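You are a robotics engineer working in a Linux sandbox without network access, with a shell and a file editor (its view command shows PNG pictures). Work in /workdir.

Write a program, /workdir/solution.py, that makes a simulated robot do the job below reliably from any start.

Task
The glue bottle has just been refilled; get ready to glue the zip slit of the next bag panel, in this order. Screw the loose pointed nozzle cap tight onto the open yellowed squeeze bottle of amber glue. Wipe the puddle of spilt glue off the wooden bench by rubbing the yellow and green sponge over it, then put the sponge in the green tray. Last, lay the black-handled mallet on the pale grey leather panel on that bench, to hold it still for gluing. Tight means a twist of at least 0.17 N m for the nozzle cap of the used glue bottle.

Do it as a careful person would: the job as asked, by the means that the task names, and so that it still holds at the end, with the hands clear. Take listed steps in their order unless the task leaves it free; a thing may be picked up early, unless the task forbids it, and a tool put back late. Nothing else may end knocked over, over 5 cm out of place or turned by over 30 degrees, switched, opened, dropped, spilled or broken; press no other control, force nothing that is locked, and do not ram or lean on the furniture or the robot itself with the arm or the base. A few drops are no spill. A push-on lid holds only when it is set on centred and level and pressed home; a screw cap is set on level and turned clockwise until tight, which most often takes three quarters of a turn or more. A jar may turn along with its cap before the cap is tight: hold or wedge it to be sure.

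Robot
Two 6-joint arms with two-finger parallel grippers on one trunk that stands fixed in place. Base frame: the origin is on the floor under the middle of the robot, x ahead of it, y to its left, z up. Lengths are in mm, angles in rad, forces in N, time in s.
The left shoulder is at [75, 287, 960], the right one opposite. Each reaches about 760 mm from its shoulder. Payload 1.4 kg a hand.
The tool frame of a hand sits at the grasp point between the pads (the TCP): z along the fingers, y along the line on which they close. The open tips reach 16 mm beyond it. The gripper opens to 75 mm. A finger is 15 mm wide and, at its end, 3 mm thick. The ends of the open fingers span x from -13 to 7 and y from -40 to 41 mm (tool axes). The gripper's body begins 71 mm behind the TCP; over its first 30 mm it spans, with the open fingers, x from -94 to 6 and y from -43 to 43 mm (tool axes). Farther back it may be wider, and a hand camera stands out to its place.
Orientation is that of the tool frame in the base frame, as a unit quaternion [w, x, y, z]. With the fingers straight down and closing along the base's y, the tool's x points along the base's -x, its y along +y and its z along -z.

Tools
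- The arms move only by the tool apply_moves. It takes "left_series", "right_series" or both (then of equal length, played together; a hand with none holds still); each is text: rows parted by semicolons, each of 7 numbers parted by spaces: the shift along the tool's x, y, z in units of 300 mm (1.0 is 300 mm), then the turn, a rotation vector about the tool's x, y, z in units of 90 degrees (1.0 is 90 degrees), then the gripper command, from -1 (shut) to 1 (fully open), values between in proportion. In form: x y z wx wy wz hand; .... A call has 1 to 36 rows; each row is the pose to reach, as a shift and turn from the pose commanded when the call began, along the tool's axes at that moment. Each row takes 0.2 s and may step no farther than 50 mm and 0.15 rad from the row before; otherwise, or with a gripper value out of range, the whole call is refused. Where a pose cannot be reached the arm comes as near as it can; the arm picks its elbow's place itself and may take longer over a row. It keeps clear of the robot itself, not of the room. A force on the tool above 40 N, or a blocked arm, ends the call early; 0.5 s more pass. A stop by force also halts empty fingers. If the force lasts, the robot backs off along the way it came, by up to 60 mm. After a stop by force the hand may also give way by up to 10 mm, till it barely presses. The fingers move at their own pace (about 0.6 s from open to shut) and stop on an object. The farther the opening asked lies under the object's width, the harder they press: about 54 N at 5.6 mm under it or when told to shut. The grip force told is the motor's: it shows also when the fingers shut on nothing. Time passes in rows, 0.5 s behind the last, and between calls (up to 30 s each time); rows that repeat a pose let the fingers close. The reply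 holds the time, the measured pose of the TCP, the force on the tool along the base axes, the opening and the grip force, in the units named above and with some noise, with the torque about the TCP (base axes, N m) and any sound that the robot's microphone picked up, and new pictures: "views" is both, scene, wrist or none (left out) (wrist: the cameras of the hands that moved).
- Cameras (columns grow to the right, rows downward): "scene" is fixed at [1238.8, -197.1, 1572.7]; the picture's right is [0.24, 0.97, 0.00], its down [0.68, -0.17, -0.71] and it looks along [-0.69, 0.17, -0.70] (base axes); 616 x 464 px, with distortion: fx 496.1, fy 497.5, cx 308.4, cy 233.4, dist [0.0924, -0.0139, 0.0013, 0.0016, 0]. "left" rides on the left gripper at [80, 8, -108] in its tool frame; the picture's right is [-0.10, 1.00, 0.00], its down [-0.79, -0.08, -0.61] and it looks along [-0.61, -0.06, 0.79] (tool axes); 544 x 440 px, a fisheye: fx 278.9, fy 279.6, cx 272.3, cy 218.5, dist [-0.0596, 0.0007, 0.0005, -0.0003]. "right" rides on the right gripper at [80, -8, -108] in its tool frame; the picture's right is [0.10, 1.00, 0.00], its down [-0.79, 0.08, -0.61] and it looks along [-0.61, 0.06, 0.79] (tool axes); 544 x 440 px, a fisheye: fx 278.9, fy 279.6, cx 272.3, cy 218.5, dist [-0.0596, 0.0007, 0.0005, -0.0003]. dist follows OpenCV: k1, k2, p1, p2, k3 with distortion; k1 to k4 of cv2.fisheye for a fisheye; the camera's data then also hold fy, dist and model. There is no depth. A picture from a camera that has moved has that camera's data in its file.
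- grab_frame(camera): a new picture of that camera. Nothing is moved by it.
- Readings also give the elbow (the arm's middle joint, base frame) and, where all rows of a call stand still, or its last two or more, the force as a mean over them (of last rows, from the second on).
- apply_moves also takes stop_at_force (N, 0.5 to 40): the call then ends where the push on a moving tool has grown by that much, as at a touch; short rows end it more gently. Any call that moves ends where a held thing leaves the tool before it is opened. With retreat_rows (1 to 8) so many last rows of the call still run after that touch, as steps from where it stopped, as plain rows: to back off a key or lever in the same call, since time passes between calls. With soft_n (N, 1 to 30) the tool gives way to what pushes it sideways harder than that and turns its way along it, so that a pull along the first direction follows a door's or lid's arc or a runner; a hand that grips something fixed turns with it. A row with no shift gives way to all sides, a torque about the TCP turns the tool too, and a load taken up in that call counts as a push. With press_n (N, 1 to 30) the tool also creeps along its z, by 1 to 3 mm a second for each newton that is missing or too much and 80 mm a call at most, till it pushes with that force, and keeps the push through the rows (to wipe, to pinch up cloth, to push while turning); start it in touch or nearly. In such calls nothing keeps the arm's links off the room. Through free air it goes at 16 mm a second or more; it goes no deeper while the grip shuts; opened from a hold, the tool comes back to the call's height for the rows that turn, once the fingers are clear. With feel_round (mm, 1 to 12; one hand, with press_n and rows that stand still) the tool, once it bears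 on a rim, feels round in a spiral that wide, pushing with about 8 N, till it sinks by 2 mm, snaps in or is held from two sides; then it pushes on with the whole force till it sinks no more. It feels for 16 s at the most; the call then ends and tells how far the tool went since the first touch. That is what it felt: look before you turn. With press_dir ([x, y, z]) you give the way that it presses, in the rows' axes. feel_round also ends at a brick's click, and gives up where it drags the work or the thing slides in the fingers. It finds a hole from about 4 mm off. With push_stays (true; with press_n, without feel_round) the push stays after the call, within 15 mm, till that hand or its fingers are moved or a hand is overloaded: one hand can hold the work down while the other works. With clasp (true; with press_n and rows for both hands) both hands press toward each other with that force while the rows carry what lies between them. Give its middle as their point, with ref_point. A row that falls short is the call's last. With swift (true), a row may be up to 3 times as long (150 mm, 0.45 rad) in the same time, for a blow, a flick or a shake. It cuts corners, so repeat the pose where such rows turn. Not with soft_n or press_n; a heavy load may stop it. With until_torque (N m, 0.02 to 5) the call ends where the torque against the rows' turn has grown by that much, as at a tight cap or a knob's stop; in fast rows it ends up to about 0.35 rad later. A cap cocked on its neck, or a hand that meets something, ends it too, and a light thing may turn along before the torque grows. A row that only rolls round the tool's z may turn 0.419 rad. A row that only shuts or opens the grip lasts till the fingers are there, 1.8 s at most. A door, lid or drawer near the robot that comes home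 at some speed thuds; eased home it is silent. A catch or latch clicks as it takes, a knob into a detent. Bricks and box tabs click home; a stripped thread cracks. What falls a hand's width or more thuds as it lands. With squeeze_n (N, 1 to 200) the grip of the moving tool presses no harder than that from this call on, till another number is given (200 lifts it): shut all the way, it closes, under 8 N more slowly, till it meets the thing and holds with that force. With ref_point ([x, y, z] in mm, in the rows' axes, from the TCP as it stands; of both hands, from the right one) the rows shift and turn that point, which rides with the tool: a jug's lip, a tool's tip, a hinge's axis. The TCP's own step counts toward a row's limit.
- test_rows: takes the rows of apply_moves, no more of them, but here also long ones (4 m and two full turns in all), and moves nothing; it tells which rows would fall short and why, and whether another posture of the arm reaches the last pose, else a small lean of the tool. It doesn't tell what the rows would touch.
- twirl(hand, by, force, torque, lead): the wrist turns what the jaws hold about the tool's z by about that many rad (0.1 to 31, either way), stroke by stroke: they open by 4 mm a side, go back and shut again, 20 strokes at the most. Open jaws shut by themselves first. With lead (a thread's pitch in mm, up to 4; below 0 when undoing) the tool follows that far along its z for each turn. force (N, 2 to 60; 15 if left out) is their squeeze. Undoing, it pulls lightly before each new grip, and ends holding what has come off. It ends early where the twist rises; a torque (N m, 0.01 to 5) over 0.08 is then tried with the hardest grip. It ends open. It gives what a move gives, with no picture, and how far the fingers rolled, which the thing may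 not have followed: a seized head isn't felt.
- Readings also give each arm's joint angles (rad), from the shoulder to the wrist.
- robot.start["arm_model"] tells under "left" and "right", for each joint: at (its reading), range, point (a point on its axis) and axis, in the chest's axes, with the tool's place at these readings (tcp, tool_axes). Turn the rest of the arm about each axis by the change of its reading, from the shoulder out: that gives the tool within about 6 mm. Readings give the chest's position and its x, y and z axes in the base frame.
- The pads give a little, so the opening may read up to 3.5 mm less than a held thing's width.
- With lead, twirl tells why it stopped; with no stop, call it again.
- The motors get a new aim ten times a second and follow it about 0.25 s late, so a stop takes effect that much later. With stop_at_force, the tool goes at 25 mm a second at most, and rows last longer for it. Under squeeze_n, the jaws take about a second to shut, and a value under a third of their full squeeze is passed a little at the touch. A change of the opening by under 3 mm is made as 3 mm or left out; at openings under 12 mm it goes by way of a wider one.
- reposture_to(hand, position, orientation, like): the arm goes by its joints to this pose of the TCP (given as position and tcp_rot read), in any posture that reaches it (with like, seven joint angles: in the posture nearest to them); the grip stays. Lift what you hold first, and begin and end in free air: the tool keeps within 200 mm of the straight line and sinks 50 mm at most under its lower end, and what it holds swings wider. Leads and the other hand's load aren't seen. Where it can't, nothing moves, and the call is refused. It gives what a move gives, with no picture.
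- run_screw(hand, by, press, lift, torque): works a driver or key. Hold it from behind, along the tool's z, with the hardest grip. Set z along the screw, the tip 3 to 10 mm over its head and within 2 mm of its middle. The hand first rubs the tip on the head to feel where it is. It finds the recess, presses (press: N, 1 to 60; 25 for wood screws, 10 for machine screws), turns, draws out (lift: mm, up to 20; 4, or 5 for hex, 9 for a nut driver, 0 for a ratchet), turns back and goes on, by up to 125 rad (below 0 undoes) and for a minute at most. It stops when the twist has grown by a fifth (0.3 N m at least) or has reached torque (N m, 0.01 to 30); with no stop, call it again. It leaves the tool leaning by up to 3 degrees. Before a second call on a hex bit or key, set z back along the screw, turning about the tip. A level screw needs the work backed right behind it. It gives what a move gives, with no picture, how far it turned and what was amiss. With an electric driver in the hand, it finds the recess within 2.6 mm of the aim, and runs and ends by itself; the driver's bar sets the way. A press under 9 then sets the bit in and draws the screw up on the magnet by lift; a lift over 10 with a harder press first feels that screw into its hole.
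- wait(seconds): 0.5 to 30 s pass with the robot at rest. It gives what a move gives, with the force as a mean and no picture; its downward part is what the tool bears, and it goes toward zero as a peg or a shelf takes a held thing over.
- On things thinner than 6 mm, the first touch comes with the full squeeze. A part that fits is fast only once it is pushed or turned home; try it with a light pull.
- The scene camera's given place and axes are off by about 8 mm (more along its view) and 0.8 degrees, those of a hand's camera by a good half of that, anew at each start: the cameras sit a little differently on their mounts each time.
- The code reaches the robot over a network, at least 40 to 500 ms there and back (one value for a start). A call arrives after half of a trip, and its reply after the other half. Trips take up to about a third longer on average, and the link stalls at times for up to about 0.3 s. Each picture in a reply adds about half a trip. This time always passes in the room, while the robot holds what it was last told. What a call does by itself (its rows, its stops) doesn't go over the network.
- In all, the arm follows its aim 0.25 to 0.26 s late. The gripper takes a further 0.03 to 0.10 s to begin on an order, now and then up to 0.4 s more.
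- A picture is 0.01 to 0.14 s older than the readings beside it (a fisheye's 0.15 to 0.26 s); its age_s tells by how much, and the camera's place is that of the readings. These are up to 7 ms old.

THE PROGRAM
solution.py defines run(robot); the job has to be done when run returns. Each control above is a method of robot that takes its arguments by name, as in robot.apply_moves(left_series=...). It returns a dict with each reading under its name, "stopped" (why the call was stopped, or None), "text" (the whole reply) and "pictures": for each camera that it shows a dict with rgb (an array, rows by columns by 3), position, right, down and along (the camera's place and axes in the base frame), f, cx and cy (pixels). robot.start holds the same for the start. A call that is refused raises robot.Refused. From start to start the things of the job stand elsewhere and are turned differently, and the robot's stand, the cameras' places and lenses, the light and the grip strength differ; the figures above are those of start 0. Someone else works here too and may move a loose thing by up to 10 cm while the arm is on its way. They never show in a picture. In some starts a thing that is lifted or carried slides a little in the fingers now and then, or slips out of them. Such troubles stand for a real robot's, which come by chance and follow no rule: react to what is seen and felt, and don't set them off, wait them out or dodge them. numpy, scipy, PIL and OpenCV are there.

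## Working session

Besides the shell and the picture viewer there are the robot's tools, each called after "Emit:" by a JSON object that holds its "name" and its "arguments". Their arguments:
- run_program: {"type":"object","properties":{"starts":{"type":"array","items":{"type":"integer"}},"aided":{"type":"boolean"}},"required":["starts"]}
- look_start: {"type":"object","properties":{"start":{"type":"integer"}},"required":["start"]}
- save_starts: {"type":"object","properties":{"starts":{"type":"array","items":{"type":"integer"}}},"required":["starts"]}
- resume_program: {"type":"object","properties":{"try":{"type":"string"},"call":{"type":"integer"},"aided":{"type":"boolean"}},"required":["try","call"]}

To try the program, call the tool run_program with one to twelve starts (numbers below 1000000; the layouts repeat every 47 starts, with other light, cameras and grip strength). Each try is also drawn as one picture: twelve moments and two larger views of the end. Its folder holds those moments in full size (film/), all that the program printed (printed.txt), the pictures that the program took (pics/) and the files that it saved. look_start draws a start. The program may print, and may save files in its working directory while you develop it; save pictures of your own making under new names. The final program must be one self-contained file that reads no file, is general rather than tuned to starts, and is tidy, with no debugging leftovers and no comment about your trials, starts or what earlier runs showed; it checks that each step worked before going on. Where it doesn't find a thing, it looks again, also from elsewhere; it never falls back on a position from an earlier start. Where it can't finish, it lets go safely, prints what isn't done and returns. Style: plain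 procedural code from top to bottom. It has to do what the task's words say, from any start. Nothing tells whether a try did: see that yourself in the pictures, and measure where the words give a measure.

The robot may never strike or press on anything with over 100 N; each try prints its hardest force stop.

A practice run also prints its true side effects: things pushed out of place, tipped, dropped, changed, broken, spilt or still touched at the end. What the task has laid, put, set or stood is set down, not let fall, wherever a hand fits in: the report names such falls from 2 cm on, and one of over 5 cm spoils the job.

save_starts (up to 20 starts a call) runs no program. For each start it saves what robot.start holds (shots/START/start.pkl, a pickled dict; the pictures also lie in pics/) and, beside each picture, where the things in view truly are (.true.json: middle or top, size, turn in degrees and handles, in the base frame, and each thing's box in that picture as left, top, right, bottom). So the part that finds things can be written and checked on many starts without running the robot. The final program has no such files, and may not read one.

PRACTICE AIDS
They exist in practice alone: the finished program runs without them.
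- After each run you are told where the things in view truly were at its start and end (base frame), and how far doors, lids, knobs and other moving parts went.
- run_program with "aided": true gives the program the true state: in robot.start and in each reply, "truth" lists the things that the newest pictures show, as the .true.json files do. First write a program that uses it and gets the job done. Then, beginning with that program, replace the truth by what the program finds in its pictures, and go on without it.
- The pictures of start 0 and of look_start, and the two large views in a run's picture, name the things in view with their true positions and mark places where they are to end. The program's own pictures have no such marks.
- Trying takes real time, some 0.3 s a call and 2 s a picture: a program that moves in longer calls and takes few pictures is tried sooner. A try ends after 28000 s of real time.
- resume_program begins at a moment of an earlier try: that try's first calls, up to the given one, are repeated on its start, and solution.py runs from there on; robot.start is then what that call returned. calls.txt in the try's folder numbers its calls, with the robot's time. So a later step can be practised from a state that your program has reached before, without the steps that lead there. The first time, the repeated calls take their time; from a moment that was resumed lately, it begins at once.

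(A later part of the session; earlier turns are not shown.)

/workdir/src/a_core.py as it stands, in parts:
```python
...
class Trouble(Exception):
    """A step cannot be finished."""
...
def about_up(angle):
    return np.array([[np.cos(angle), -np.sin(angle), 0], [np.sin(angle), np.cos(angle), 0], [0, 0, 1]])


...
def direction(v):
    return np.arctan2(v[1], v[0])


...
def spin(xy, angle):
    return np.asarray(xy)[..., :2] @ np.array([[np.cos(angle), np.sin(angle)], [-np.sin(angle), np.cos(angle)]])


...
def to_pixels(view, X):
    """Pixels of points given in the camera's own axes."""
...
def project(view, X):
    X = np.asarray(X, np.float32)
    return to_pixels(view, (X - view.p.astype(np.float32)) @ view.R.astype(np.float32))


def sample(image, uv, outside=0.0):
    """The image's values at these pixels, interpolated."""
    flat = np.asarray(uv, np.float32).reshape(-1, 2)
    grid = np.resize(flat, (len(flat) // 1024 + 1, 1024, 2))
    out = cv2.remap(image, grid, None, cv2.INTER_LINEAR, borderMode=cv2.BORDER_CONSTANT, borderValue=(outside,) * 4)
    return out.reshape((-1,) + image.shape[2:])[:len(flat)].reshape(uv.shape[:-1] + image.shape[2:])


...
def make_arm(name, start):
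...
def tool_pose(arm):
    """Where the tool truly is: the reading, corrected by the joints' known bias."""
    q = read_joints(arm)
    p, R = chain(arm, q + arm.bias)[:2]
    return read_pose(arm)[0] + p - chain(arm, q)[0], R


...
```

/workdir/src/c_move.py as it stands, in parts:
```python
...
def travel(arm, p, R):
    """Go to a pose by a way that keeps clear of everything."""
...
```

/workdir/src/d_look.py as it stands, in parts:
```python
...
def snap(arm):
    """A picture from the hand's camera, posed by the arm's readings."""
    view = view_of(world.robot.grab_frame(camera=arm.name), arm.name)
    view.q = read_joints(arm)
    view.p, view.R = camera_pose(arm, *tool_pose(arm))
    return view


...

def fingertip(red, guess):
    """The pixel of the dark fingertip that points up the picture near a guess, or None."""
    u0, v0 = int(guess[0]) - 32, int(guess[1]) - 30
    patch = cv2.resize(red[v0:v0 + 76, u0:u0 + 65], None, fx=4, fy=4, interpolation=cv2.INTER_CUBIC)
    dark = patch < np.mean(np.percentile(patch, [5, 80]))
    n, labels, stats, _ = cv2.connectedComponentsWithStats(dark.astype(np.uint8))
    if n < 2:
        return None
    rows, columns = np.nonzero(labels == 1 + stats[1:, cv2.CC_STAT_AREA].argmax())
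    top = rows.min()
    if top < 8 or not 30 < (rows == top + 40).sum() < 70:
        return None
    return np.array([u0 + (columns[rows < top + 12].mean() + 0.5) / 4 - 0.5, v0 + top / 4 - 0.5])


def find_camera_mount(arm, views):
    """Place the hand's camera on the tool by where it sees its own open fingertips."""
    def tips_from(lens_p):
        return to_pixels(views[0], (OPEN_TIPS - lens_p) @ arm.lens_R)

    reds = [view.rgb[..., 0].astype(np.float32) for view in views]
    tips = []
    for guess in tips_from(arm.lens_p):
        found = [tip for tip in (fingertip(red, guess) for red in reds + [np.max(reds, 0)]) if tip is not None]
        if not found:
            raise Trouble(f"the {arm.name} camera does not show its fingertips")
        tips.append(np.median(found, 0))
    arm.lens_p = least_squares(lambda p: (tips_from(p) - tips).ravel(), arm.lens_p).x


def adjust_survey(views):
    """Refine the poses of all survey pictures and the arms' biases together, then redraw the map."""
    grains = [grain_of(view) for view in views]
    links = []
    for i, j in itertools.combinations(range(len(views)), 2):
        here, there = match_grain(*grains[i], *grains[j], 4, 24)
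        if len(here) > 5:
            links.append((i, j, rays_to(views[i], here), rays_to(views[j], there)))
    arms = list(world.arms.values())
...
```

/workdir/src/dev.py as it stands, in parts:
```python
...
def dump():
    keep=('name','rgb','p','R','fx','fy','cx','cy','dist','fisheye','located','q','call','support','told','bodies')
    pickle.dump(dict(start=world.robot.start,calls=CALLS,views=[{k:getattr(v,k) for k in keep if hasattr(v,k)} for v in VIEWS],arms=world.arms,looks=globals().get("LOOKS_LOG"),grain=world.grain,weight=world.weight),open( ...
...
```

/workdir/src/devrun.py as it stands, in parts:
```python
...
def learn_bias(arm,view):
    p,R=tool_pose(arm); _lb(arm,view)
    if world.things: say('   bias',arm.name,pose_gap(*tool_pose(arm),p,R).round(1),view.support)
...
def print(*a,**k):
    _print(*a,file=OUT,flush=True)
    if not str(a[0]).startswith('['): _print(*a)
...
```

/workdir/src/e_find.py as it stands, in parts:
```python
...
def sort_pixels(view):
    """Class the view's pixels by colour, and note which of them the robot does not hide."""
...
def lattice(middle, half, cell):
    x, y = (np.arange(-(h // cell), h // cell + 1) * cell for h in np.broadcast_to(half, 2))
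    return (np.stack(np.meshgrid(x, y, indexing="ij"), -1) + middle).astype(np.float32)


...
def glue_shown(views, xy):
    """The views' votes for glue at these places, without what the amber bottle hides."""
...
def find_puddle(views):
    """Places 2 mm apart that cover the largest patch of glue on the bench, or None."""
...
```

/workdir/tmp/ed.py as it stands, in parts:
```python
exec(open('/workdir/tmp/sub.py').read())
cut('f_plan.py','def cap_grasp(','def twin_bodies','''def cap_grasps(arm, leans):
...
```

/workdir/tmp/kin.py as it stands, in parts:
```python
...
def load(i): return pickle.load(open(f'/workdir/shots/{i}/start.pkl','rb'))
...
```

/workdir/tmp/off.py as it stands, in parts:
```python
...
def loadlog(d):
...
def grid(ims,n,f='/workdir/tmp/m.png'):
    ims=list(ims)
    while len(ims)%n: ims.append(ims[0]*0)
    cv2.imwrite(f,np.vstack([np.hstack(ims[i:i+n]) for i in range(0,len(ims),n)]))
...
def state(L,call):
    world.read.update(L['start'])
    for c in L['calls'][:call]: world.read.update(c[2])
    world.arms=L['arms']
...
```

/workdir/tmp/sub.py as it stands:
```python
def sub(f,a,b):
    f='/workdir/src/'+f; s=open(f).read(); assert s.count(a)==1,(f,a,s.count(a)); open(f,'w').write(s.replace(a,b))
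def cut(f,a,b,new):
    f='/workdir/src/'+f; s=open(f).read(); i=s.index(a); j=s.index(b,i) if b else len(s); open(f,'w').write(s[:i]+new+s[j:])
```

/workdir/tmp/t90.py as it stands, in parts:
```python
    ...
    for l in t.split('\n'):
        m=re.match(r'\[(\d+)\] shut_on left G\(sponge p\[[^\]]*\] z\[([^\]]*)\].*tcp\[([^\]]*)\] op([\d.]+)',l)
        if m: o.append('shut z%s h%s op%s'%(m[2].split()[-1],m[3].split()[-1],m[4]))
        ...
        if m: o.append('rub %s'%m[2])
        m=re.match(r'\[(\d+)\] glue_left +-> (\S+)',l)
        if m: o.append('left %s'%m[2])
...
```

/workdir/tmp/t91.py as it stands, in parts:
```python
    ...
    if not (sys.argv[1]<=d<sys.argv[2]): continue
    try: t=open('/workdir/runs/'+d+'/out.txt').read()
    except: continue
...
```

View /workdir/tmp/m.png

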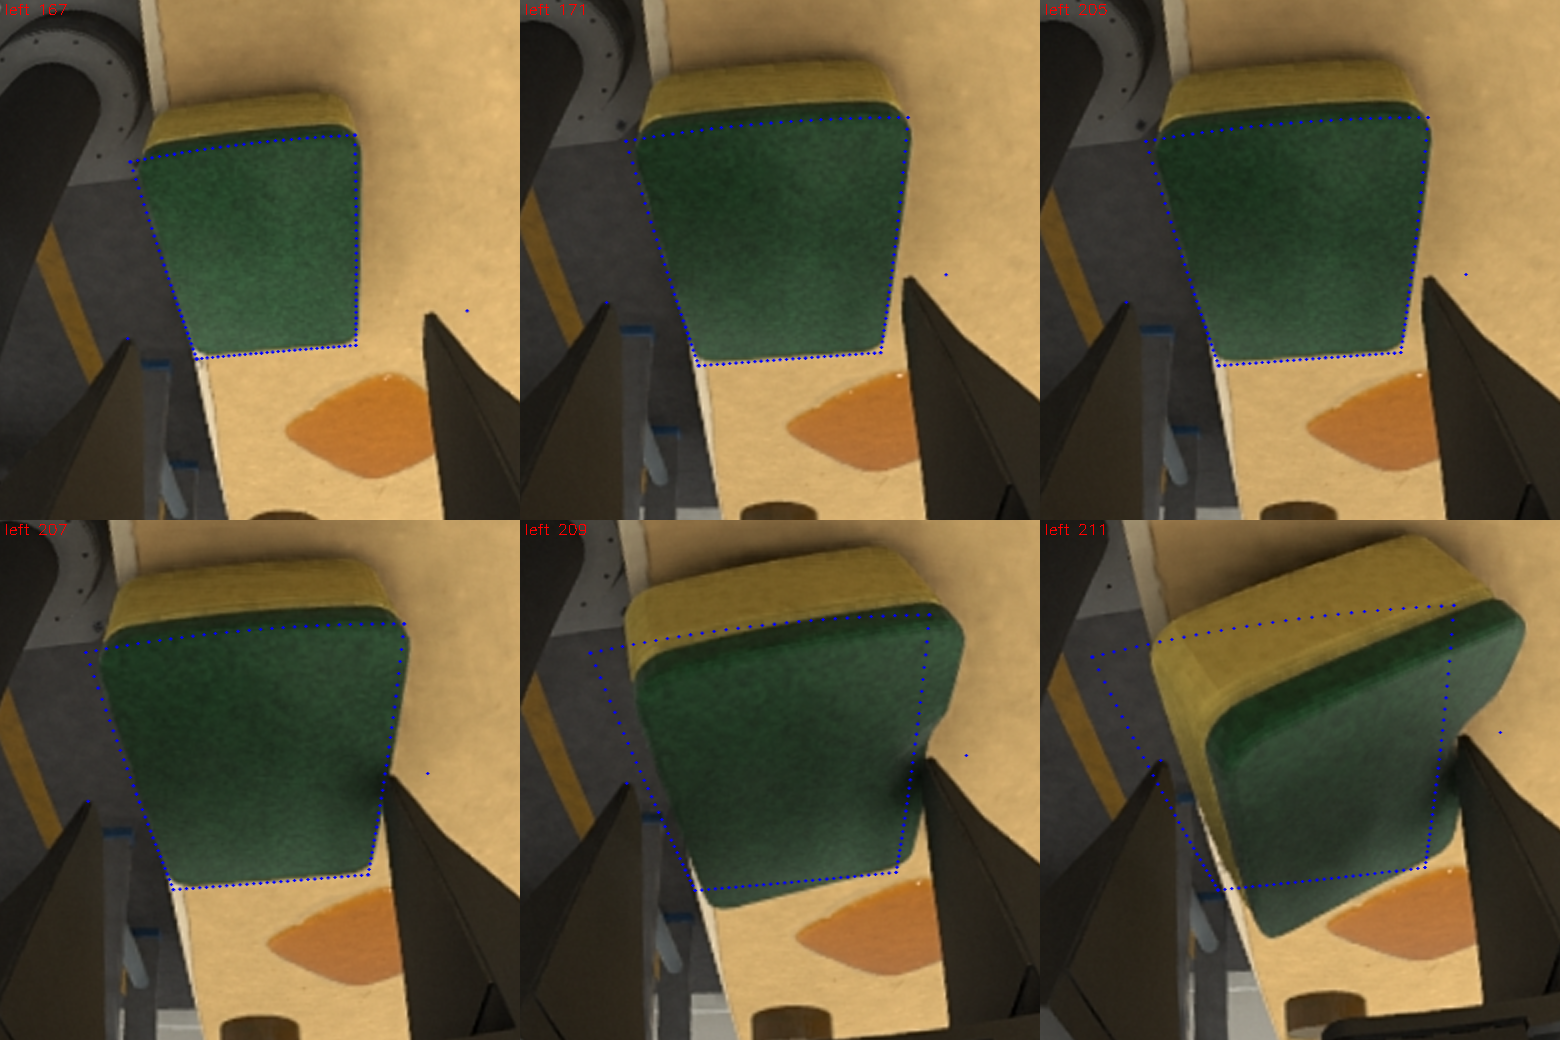

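```bash
cd /workdir && cat > tmp/t93.py <<'E'
exec(open('/workdir/tmp/off.py').read())
out={}
for d in sorted(glob.glob('/workdir/runs/0*')):
    d=d.split('/')[-1]
    if not ('025'<=d<'039'): continue
    try: L=pickle.load(open(f'/workdir/runs/{d}/log.pkl','rb'))
    except: continue
    if L['start']['time_s']>1: continue
    for n,arm in L['arms'].items():
        vs=[v for v in L['views'] if v['name']==n]
        world.read.update(L['start']); a0=make_arm(n,L['start'])
        out[d,n]=dict(views=[SimpleNamespace(**{k:v[k] for k in ('rgb','fx','fy','cx','cy','dist','fisheye','call')}) for v in vs[:4]],lens_p=a0.lens_p,lens_R=a0.lens_R,got=arm.lens_p)
    print(d,*[(out[d,n]['got']-out[d,n]['lens_p']).round(1) for n in ('left','right')])
pickle.dump(out,open('/workdir/tmp/tips.pkl','wb'))
E
python tmp/t93.py
```

```text
025_start10 [ 3.4 -1.6 -0.8] [ 4.4 -1.  -1.6]
025_start2 [2.4 4.8 0.2] [ 10.8   0.2 -11.8]
025_start27 [4.  1.5 4.1] [ 6.6  0.7 -2.5]
025_start4 [1.2 3.1 0.8] [-3.1 -1.5 -1.7]
026_start49 [-0.2 -4.2 -2.8] [ 7.7 -0.6 -5.6]
026_start52 [ 5.   2.7 -6.1] [ 0.4  4.  -8.7]
026_start57 [ 1.2 -2.8  4.5] [ 0.6  2.8 -3. ]
027_start141 [ 2.3 -0.3 -5.4] [-0.7  2.   1.9]
027_start143 [-0.6  1.6 -5.4] [ 5.  -2.6 -1.5]
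027_start146 [ 6.3  3.3 -0.9] [-5.2  1.8 12.4]
027_start147 [ 1.3  0.1 -0.2] [-1.1  3.6  1.2]
027_start151 [2.4 1.5 5.4] [4.2 2.3 0.1]
027_start163 [-0.8  4.1  1.8] [0.3 4.  2.4]
028_start188 [1.8 6.9 2.7] [-0.4  2.9 -0.4]
028_start194 [ 6.3  1.1 -1.7] [2.5 2.7 0.4]
028_start198 [ 5.3 -1.6 -4.9] [-0.2  1.5 -1.7]
028_start210 [-7.5  2.   4.4] [-2.9  4.9  7.9]
028_start215 [ 1.8  5.9 -2. ] [-2.1  5.6 -0.3]
028_start217 [-0.5 -2.7  1.5] [1.2 2.6 1.9]
029_start246 [ 2.8  1.3 -2.4] [  8.2  -0.4 -11.7]
029_start257 [ 3.2 -1.   2.1] [ 9.7  0.9 -4.7]
029_start262 [-0.9 -2.8  3.7] [-1.5  3.1 -0. ]
029_start263 [ 8.7 -0.6 -7.4] [-4.9  3.1 -0.1]
029_start273 [ 1.8  2.5 -2.5] [ 0.8 -0.7 -1.4]
029_start281 [-4.8  0.2  5.1] [-1.9  0.2  7.8]
030_start20 [ 4.   0.5 -0.6] [ 0.6 -4.6 -4. ]
030_start21 [ 0.2 -3.8  2.9] [ 4.7 -2.2 -3.7]
030_start38 [-3.9  1.3  2.9] [ 5.2 -0.9 -6.7]
030_start52 [ 5.   2.7 -6.1] [ 0.4  4.  -8.7]
030_start6 [ 9.   2.1 -9. ] [1.9 1.1 1.1]
030_start7 [ 2.3 -2.7  6.1] [-5.2  2.1 -1.9]
031_start0 [0. 0. 0.] [0. 0. 0.]
032_start294 [ 5.9  0.8 -6.6] [-2.8  1.4  7.6]
032_start295 [2.8 2.5 5.2] [-1.4 -5.5  1. ]
032_start296 [ 2.   5.7 -0. ] [-9.6 -2.6  1. ]
032_start302 [  6.1  -0.2 -10.3] [ 5.9  0.3 -2.8]
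032_start303 [ 4.1 -3.7  5.7] [-1.2  0.9  2.9]
032_start320 [-1.5  3.2  0.2] [-3.5 -2.8 -2.7]
033_start297 [-2.9  1.8  8.1] [-1.9 -1.7 -4.5]
033_start329 [0.1 1.2 5.2] [  4.7  -1.3 -11. ]
033_start343 [2.4 0.3 1.6] [-5.3  3.7  4.1]
033_start356 [ 2.3  6.1 -3.3] [-2.9  3.3  2.6]
033_start367 [-1.4 -0.   5.2] [ 0.   1.6 -3. ]
033_start375 [-10.   -2.2  13.9] [ 7.5  3.5 -5.5]
034_start298 [ 0.3 -2.9 -3.9] [3.2 0.2 1.9]
034_start299 [-8.4 -4.9 18.9] [ 1.3 -1.8 -1.3]
034_start300 [3.4 1.2 5.5] [-0.9 -2.8  6.3]
034_start301 [-0.2  3.7  4.8] [ 8.1  2.4 -1.1]
034_start305 [ 3.8 -3.5 -8.6] [ 2.6  5.7 -0.2]
034_start306 [-7.3 -4.7  2. ] [ 0.3 -1.8  5.5]
035_start307 [ 6.6 -0.2  3.7] [-1.7  5.5  0.9]
035_start308 [-0.8 -6.9 -0.5] [-3.2  0.7  3.1]
035_start312 [ 4.8 -4.   1. ] [-2.8 -1.7  0.6]
035_start313 [4.5 0.6 4.8] [ 3.2 -0.9 -2.4]
035_start314 [-4.3 -5.6  7.9] [-4.6 -3.8 -1.1]
035_start315 [5.6 4.9 1.8] [-5.9  4.2 -2.9]
038_start316 [-1.6  2.4  5.3] [ 0.2 -2.9  2. ]
038_start317 [-1.5  3.1  5.9] [ 3.8  4.2 -1.8]
038_start318 [-12.4  -4.6  15.3] [-4.5 -2.3  0.6]
038_start319 [ 1.9  0.8 -1.8] [-5.3  4.  -1.2]
038_start321 [-2.3  0.4  1.1] [-6.4  1.   0.8]
038_start322 [ 6.  -2.1 -2.6] [-0.9 -2.3 -7.2]
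```

```bash
cd /workdir && cat > tmp/t94.py <<'E'
exec(open('/workdir/tmp/off.py').read())
T=pickle.load(open('/workdir/tmp/tips.pkl','rb')); ims=[]
for key in sys.argv[1:]:
    d,n=key.split(':'); e=T[d,n]; vs=e['views'][:3]
    G=to_pixels(vs[0],(OPEN_TIPS-e['lens_p'])@e['lens_R']); got=to_pixels(vs[0],(OPEN_TIPS-e['got'])@e['lens_R'])
    reds=[v.rgb[...,0].astype(np.float32) for v in vs]
    for g,h in zip(G,got):
        for rgb,red in zip([v.rgb for v in vs]+[np.max([v.rgb for v in vs],0)],reds+[np.max(reds,0)]):
            t=fingertip(red,g); u0,v0=int(g[0])-40,int(g[1])-40
            im=cv2.resize(rgb[v0:v0+90,u0:u0+80,::-1],None,fx=2.4,fy=2.4,interpolation=cv2.INTER_CUBIC)
            for p,c in ((g,(0,255,0)),(t,(0,0,255)),(h,(255,0,0))):
                if p is not None: cv2.circle(im,tuple(int(x) for x in (p-[u0,v0]+0.5)*2.4),2,c,-1)
            cv2.putText(im,key[9:],(2,12),0,0.4,(255,255,255),1); ims.append(im)
grid(ims,8)
E
python tmp/t94.py 038_start318:left 034_start299:left 033_start375:left 025_start2:right 027_start146:right 029_start246:right
```

```text
(no output)
```

View /workdir/tmp/m.png

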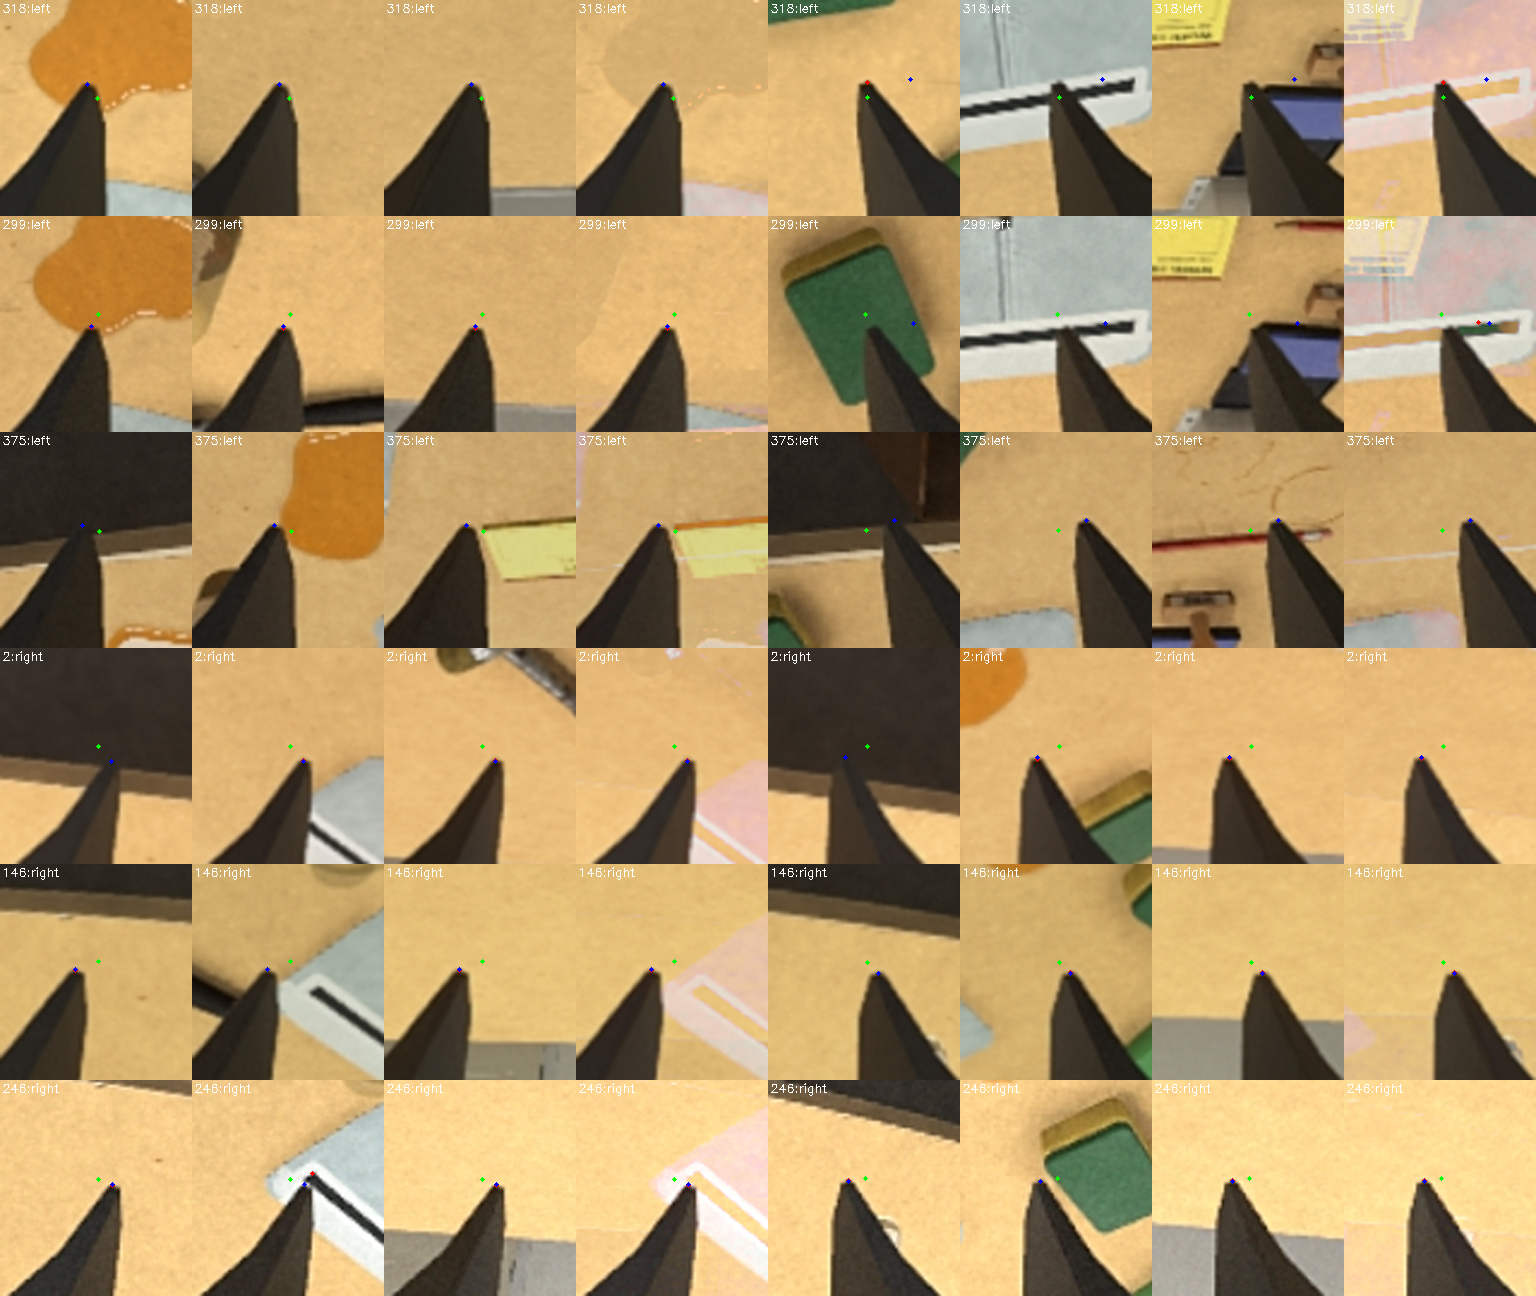

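```bash
cd /workdir && cp -r src old/src7 && python - <<'E'
exec(open('/workdir/tmp/sub.py').read())
cut('d_look.py','def fingertip(','def adjust_survey','''def fingertip(red, guess):
    """The pixel of the dark fingertip that points up the picture near a guess; None unless it shows as a clean wedge."""
    u0, v0 = int(guess[0]) - 40, int(guess[1]) - 30
    patch = cv2.resize(red[v0:v0 + 76, u0:u0 + 81], None, fx=4, fy=4, interpolation=cv2.INTER_CUBIC)
    dark = patch < np.mean(np.percentile(patch, [5, 80]))
    n, labels, stats, _ = cv2.connectedComponentsWithStats(dark.astype(np.uint8))
    if n < 2:
        return None
    rows, columns = np.nonzero(labels == 1 + stats[1:, cv2.CC_STAT_AREA].argmax())
    depth = rows - rows.min()
    middle, widths = columns[depth < 12].mean(), np.bincount(depth, minlength=64)[8:64] - np.arange(8, 64)
    if rows.min() < 8 or widths.min() < -6 or widths.max() > 28 or (np.abs(columns - middle) > depth + 12)[depth < 64].any():
        return None
    return np.array([u0 + (middle + 0.5) / 4 - 0.5, v0 + rows.min() / 4 - 0.5])


def find_camera_mount(arm, views):
    """Place the hand's camera on the tool by where it sees its own open fingertips, if need be from more places."""
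    def tips_from(lens_p):
        return to_pixels(views[0], (OPEN_TIPS - lens_p) @ arm.lens_R)

    reds = [view.rgb[..., 0].astype(np.float32) for view in views]
    p, R = tool_pose(arm)
    for aside in ((-25, 35), (-25, -35), (25, 0), (-50, 70), (-50, -70)):
        found = [[tip for tip in (fingertip(red, guess) for red in reds + [np.max(reds, 0)]) if tip is not None]
                 for guess in tips_from(arm.lens_p)]
        if all(len(tips) > 1 for tips in found):
            tips = np.array([np.median(tips, 0) for tips in found])
            arm.lens_p = least_squares(lambda lens_p: (tips_from(lens_p) - tips).ravel(), arm.lens_p).x
            return
        travel(arm, p + [*aside, 0], R)
        reds.append(snap(arm).rgb[..., 0].astype(np.float32))
    raise Trouble(f"the {arm.name} camera does not show its fingertips")


''')
E
cat > tmp/t95.py <<'E'
exec(open('/workdir/tmp/off.py').read())
T=pickle.load(open('/workdir/tmp/tips.pkl','rb')); N=[]
for (d,n),e in T.items():
    vs=e['views'][:3]
    if len(vs)<3: continue
    G=to_pixels(vs[0],(OPEN_TIPS-e['lens_p'])@e['lens_R']); got=to_pixels(vs[0],(OPEN_TIPS-e['got'])@e['lens_R'])
    reds=[v.rgb[...,0].astype(np.float32) for v in vs]
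    for g,h in zip(G,got):
        ts=[fingertip(r,g) for r in reds+[np.max(reds,0)]]; ok=np.array([t for t in ts if t is not None]); N.append(len(ok))
        if len(ok)<2 or np.ptp(ok,axis=0).max()>0.8 or np.abs(np.median(ok,0)-h).max()>1.2: print(d,n,[None if t is None else (t-h).round(1) for t in ts])
print(np.bincount(N))
E
python tmp/t95.py
```

```text
025_start4 left [None, None, array([-0. , -0.6]), None]
025_start4 right [array([-0. , -0.2]), array([ 0.1, -1.2]), array([ 0. , -0.2]), array([ 0. , -0.2])]
027_start147 left [None, array([ 0.2, -1. ]), array([-0.,  0.]), array([-0.,  0.])]
029_start273 right [None, array([-0.3,  5.2]), array([-0.3,  4.9]), array([-0.3,  4.9])]
029_start273 right [None, None, array([0.6, 6.3]), array([0.6, 6.3])]
030_start20 right [None, None, None, array([ 0.2, -0.3])]
030_start21 left [None, None, None, array([0. , 0.2])]
032_start295 left [None, array([ 0.1, -0.4]), None, array([-0. ,  0.6])]
032_start296 left [None, None, None, array([0.1, 0.3])]
032_start303 left [None, None, None, None]
033_start343 left [None, None, None, array([0.1, 0.8])]
034_start299 left [None, None, None, None]
034_start300 left [None, None, None, None]
035_start307 left [None, None, None, array([-0.1, -0.3])]
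035_start312 left [None, None, None, None]
038_start317 left [None, None, None, None]
038_start318 left [array([-18.1,   0.9]), None, None, array([-18.1,   0.9])]
038_start322 left [None, array([-0.2, -0.6]), None, array([0.2, 0.4])]
[  5   6  58 105  70]
```

```bash
cd /workdir && cat > tmp/t96.py <<'E'
exec(open('/workdir/tmp/off.py').read())
T=pickle.load(open('/workdir/tmp/tips.pkl','rb')); N=[]
def stats(red,guess):
    u0, v0 = int(guess[0]) - 40, int(guess[1]) - 30
    patch = cv2.resize(red[v0:v0 + 76, u0:u0 + 81], None, fx=4, fy=4, interpolation=cv2.INTER_CUBIC)
    dark = patch < np.mean(np.percentile(patch, [5, 80]))
    n, labels, stats, _ = cv2.connectedComponentsWithStats(dark.astype(np.uint8))
    rows, columns = np.nonzero(labels == 1 + stats[1:, cv2.CC_STAT_AREA].argmax())
    depth = rows - rows.min()
    middle, widths = columns[depth < 12].mean(), np.bincount(depth, minlength=64)[8:64] - np.arange(8, 64)
    return rows.min(),widths.min(),widths.max(),(np.abs(columns - middle) - depth)[depth < 64].max(),np.array([u0 + (middle + 0.5) / 4 - 0.5, v0 + rows.min() / 4 - 0.5])
S={}
for (d,n),e in T.items():
    vs=e['views'][:3]
    if len(vs)<3: continue
    G=to_pixels(vs[0],(OPEN_TIPS-e['lens_p'])@e['lens_R']); got=to_pixels(vs[0],(OPEN_TIPS-e['got'])@e['lens_R'])
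    reds=[v.rgb[...,0].astype(np.float32) for v in vs]
    for k,(g,h) in enumerate(zip(G,got)):
        for r in reds+[np.max(reds,0)]:
            s=stats(r,g)
            if np.abs(s[4]-h).max()<1.2: S.setdefault((n,k),[]).append(s[:4])
for k,v in S.items(): print(k,len(v),np.percentile(v,[0,2,25,50,75,90,98,100],axis=0).T.round(0).tolist())
E
python tmp/t96.py; python tmp/t94.py 032_start303:left 034_start300:left 035_start312:left 038_start317:left 029_start273:right
```

```text
('left', 0) 204 [[78.0, 95.0, 120.0, 136.0, 147.0, 165.0, 174.0, 178.0], [9.0, 10.0, 12.0, 14.0, 17.0, 17.0, 19.0, 21.0], [16.0, 16.0, 18.0, 19.0, 20.0, 21.0, 52.0, 94.0], [5.0, 5.0, 6.0, 7.0, 7.0, 8.0, 26.0, 121.0]]
('left', 1) 161 [[79.0, 89.0, 124.0, 134.0, 149.0, 165.0, 171.0, 182.0], [1.0, 3.0, 7.0, 10.0, 12.0, 16.0, 17.0, 21.0], [15.0, 16.0, 18.0, 19.0, 27.0, 85.0, 137.0, 146.0], [4.0, 5.0, 6.0, 7.0, 8.0, 63.0, 110.0, 172.0]]
('right', 0) 208 [[61.0, 71.0, 98.0, 123.0, 142.0, 150.0, 164.0, 171.0], [1.0, 3.0, 6.0, 9.0, 11.0, 14.0, 15.0, 15.0], [15.0, 15.0, 17.0, 18.0, 19.0, 20.0, 38.0, 102.0], [4.0, 4.0, 6.0, 6.0, 7.0, 8.0, 69.0, 136.0]]
('right', 1) 201 [[68.0, 71.0, 99.0, 125.0, 141.0, 149.0, 166.0, 168.0], [9.0, 10.0, 13.0, 15.0, 16.0, 17.0, 19.0, 20.0], [15.0, 16.0, 18.0, 19.0, 20.0, 22.0, 51.0, 155.0], [5.0, 5.0, 6.0, 7.0, 7.0, 8.0, 105.0, 142.0]]
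```

View /workdir/tmp/m.png

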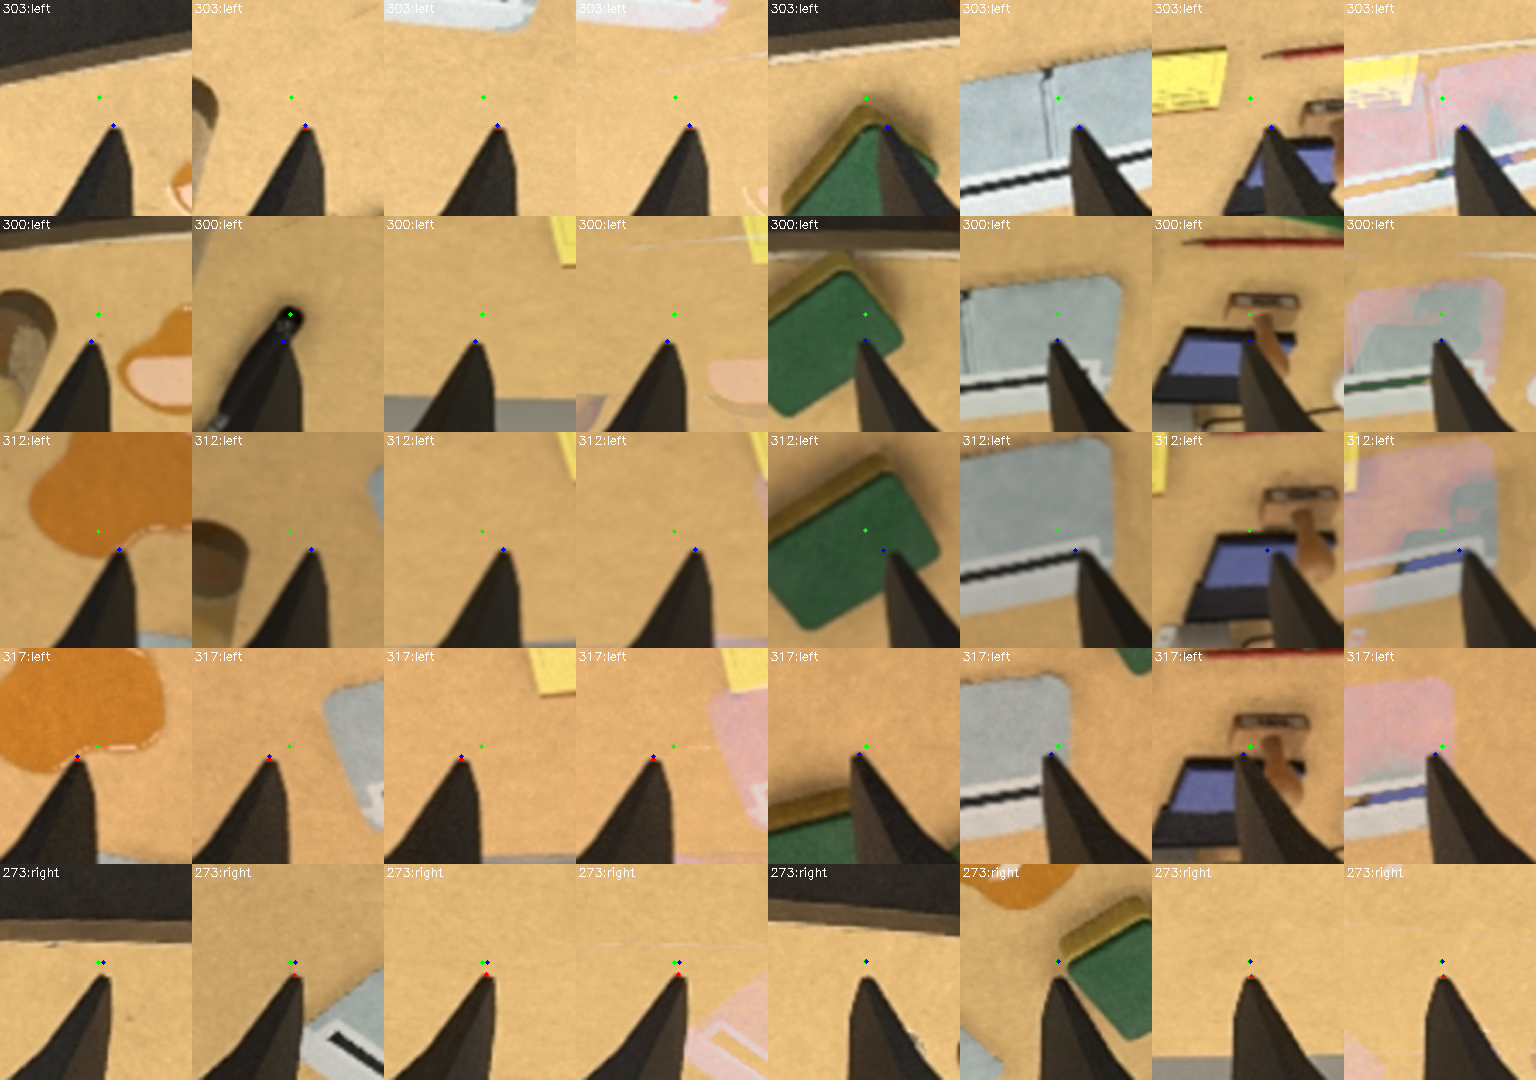

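```bash
cd /workdir && python - <<'E'
exec(open('/workdir/tmp/sub.py').read())
sub('d_look.py','''    for aside in ((-25, 35), (-25, -35), (25, 0), (-50, 70), (-50, -70)):
''','''    for swing in (-0.25, 0.25, -0.5, 0.5, -0.75, 0):
''')
sub('d_look.py','''        travel(arm, p + [*aside, 0], R)
''','''        travel(arm, p, about_up(swing) @ R)
''')
sub('d_look.py','if need be from more places.','swinging it for a plain background.')
sub('d_look.py','widths.min() < -6 or widths.max() > 28','widths.min() < -3 or widths.max() > 25')
E
cat > tmp/t97.py <<'E'
exec(open('/workdir/tmp/off.py').read())
import re
ims=[]
for d in sorted(glob.glob('/workdir/runs/0*')):
    d=d.split('/')[-1]
    if not (sys.argv[1]<=d<sys.argv[2]): continue
    try: t=open('/workdir/runs/'+d+'/out.txt').read()
    except: continue
    ms=re.findall(r'\[(\d+)\] glue_left +-> (\S+)',t)
    if not ms: continue
    L=loadlog(d); world.arms=L['arms']
    b=re.findall(r'bottleP\(\[([^\]]*)\]',t)[0]; world.things['bottle']=SimpleNamespace(xy=np.array(b.split(),float))
    sv=[sort_pixels(v) for v in L['V'] if v.call<=12 and (v.located or v.name=='scene') and hasattr(v,'bodies')]
    pud=find_puddle(sv)
    b=re.findall(r'cap_on_bottle +-> True P\(\[([^\]]*)\]',t)[-1]; world.things['bottle']=SimpleNamespace(xy=np.array(b.split(),float))
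    for c,r in ms:
        c=int(c); vs=[sort_pixels(L['by'][c-1]),sort_pixels(L['by'][c])]; o=[]
        for v in vs:
            s=glue_shown([v],pud); left=pud[s>0.1]; o.append('%3d/%3d seen %.2f'%((s>0.1).sum(),((cdist(left,left)<4.5).sum(1)>4).sum(),(np.abs(s)>0.1).mean()))
        print(d,len(pud),r,o,flush=True)
        g=lattice(pud.mean(0),90,0.75); 
        for v in vs:
            im=sample(v.rgb[:,:,::-1].copy(),project(v,at(g,0)))[::-1,::-1].copy(); cv2.putText(im,d[9:]+' '+r,(2,12),0,0.4,(255,255,255),1); ims.append(cv2.resize(im,(190,190)))
grid(ims,8)
E
python tmp/t97.py 033 039
```

```text
033_start297 1883 [] ['  0/  0 seen 0.02', '  0/  0 seen 1.00']
033_start329 1844 [] ['  0/  0 seen 0.04', '  0/  0 seen 1.00']
033_start343 1877 arr6 ['  2/  0 seen 0.88', '  7/  6 seen 0.80']
033_start356 1888 [] ['  0/  0 seen 0.04', '  0/  0 seen 1.00']
033_start367 1878 [] ['  0/  0 seen 0.46', '  0/  0 seen 1.00']
033_start375 1832 [] ['  0/  0 seen 0.00', '  0/  0 seen 1.00']
034_start298 1912 [] ['  0/  0 seen 0.94', '  0/  0 seen 1.00']
034_start299 1790 [] ['  0/  0 seen 0.95', '  0/  0 seen 1.00']
034_start300 1911 [] ['  0/  0 seen 0.33', '  0/  0 seen 1.00']
034_start301 1823 [] ['  0/  0 seen 0.95', '  0/  0 seen 0.04']
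034_start305 1875 [] ['  0/  0 seen 0.55', '  0/  0 seen 1.00']
034_start306 1907 [] ['  0/  0 seen 0.98', '  0/  0 seen 1.00']
035_start307 1913 [] ['  0/  0 seen 0.58', '  0/  0 seen 1.00']
035_start308 1849 [] ['  0/  0 seen 0.72', '  0/  0 seen 1.00']
035_start312 1722 [] ['  0/  0 seen 0.93', '  0/  0 seen 1.00']
035_start313 1906 [] ['  0/  0 seen 0.53', '  0/  0 seen 1.00']
035_start314 1886 [] ['  0/  0 seen 0.66', '  0/  0 seen 1.00']
035_start315 1868 arr19 ['  0/  0 seen 0.50', ' 21/ 19 seen 1.00']
038_start316 1854 [] ['  0/  0 seen 0.37', '  0/  0 seen 1.00']
038_start317 1772 arr14 [' 15/ 14 seen 1.00', ' 31/ 30 seen 1.00']
038_start317 1772 [] ['  0/  0 seen 1.00', '  0/  0 seen 1.00']
038_start318 1807 [] ['  0/  0 seen 0.99', '  0/  0 seen 1.00']
038_start319 1866 arr46 ['  0/  0 seen 0.68', ' 46/ 46 seen 1.00']
038_start321 1768 [] ['  0/  0 seen 0.82', '  0/  0 seen 1.00']
038_start322 1791 [] ['  0/  0 seen 0.11', '  0/  0 seen 1.00']
```

View /workdir/tmp/m.png

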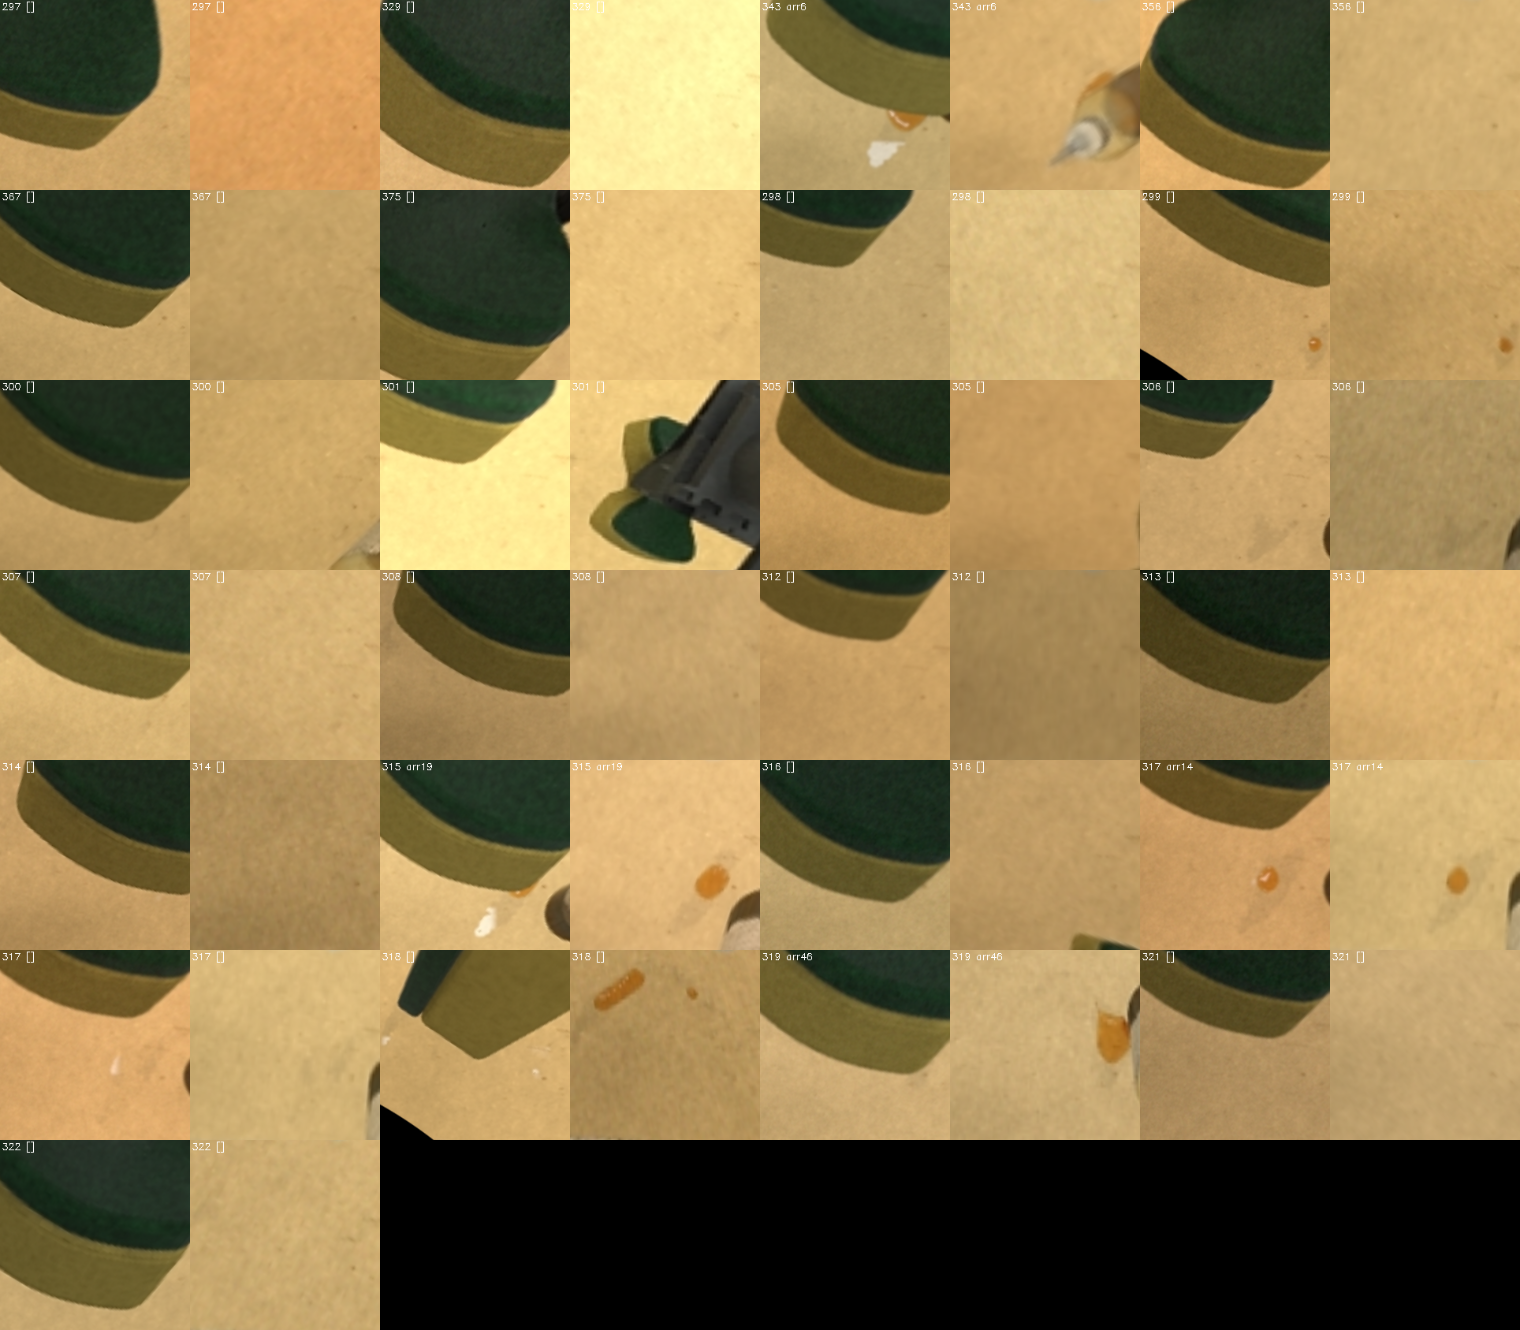

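```bash
cd /workdir && cat > tmp/t98.py <<'E'
exec(open('/workdir/tmp/off.py').read())
import re
ims=[]
for d in sys.argv[1:]:
    t=open('/workdir/runs/'+d+'/out.txt').read()
    ms=re.findall(r'\[(\d+)\] glue_left +-> (\S+)',t)
    L=loadlog(d); world.arms=L['arms']; arm=world.arms['left']; world.grain,world.weight=L['grain'],L['weight']
    b=re.findall(r'bottleP\(\[([^\]]*)\]',t)[0]; world.things['bottle']=SimpleNamespace(xy=np.array(b.split(),float))
    sv=[sort_pixels(v) for v in L['V'] if v.call<=12 and (v.located or v.name=='scene') and hasattr(v,'bodies')]
    pud=find_puddle(sv)
    b=np.array(re.findall(r'cap_on_bottle +-> True P\(\[([^\]]*)\]',t)[-1].split(),float)
    c=int(ms[0][0]); c0=int(re.findall(r'\[(\d+)\] shut_on left',t)[0])
    # bias from the last hand look before the grasp
    v=[v for v in L['V'] if v.name=='left' and v.call<c0][-1]; state(L,v.call); learn_bias(arm,v)
    path=[]
    for k in range(c0+6,c-3):
        state(L,k); p,R=tool_pose(arm); path.append(np.r_[p,direction(-R[:,0])])
    path=np.array(path); mid=pud.mean(0); S=2.1
    g=lattice(mid,120,1/S)
    def px(xy): return (np.array(g.shape[:2])/2-(np.asarray(xy)-mid)*S)[...,::-1].astype(int)
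    before=[v for v in L['V'] if v.name=='scene' and v.call<c0][-1]
    for v in (before,L['by'][c]):
        im=sample(v.rgb[:,:,::-1].copy(),project(v,at(g,0)))[::-1,::-1].copy()
        cv2.polylines(im,[cv2.convexHull(px(pud))],True,(255,0,0),1); cv2.circle(im,tuple(map(int,px(b))),int(32*S),(0,0,255),1)
        if v is not before:
            for x,y,z,yaw in path:
                if z<800: cv2.polylines(im,[px(np.array([x,y])+spin([(-52,-31),(40,-31),(40,31),(-52,31)],yaw)+spin([12,0],yaw))],True,(0,128,0),1)
        cv2.putText(im,d[9:],(2,12),0,0.5,(255,255,255),1); ims.append(im)
    print(d,(path[:,2]-760).round(0))
grid(ims[0::2]+ims[1::2],len(ims)//2)
E
python tmp/t98.py 035_start315 038_start317 038_start319
```

```text
035_start315 [32. 28. 29. 27. 28. 27. 28. 28. 28. 28. 27. 28. 27. 28. 28. 29. 28. 28. 29. 27. 28. 29.]
038_start317 [30. 26. 26. 25. 26. 25. 26. 26. 26. 24. 25. 26. 26. 26. 27. 26. 27. 27. 24. 25. 25. 27.]
038_start319 [30. 25. 26. 25. 26. 24. 26. 24. 25. 25. 26. 27. 24. 24. 24.]
```

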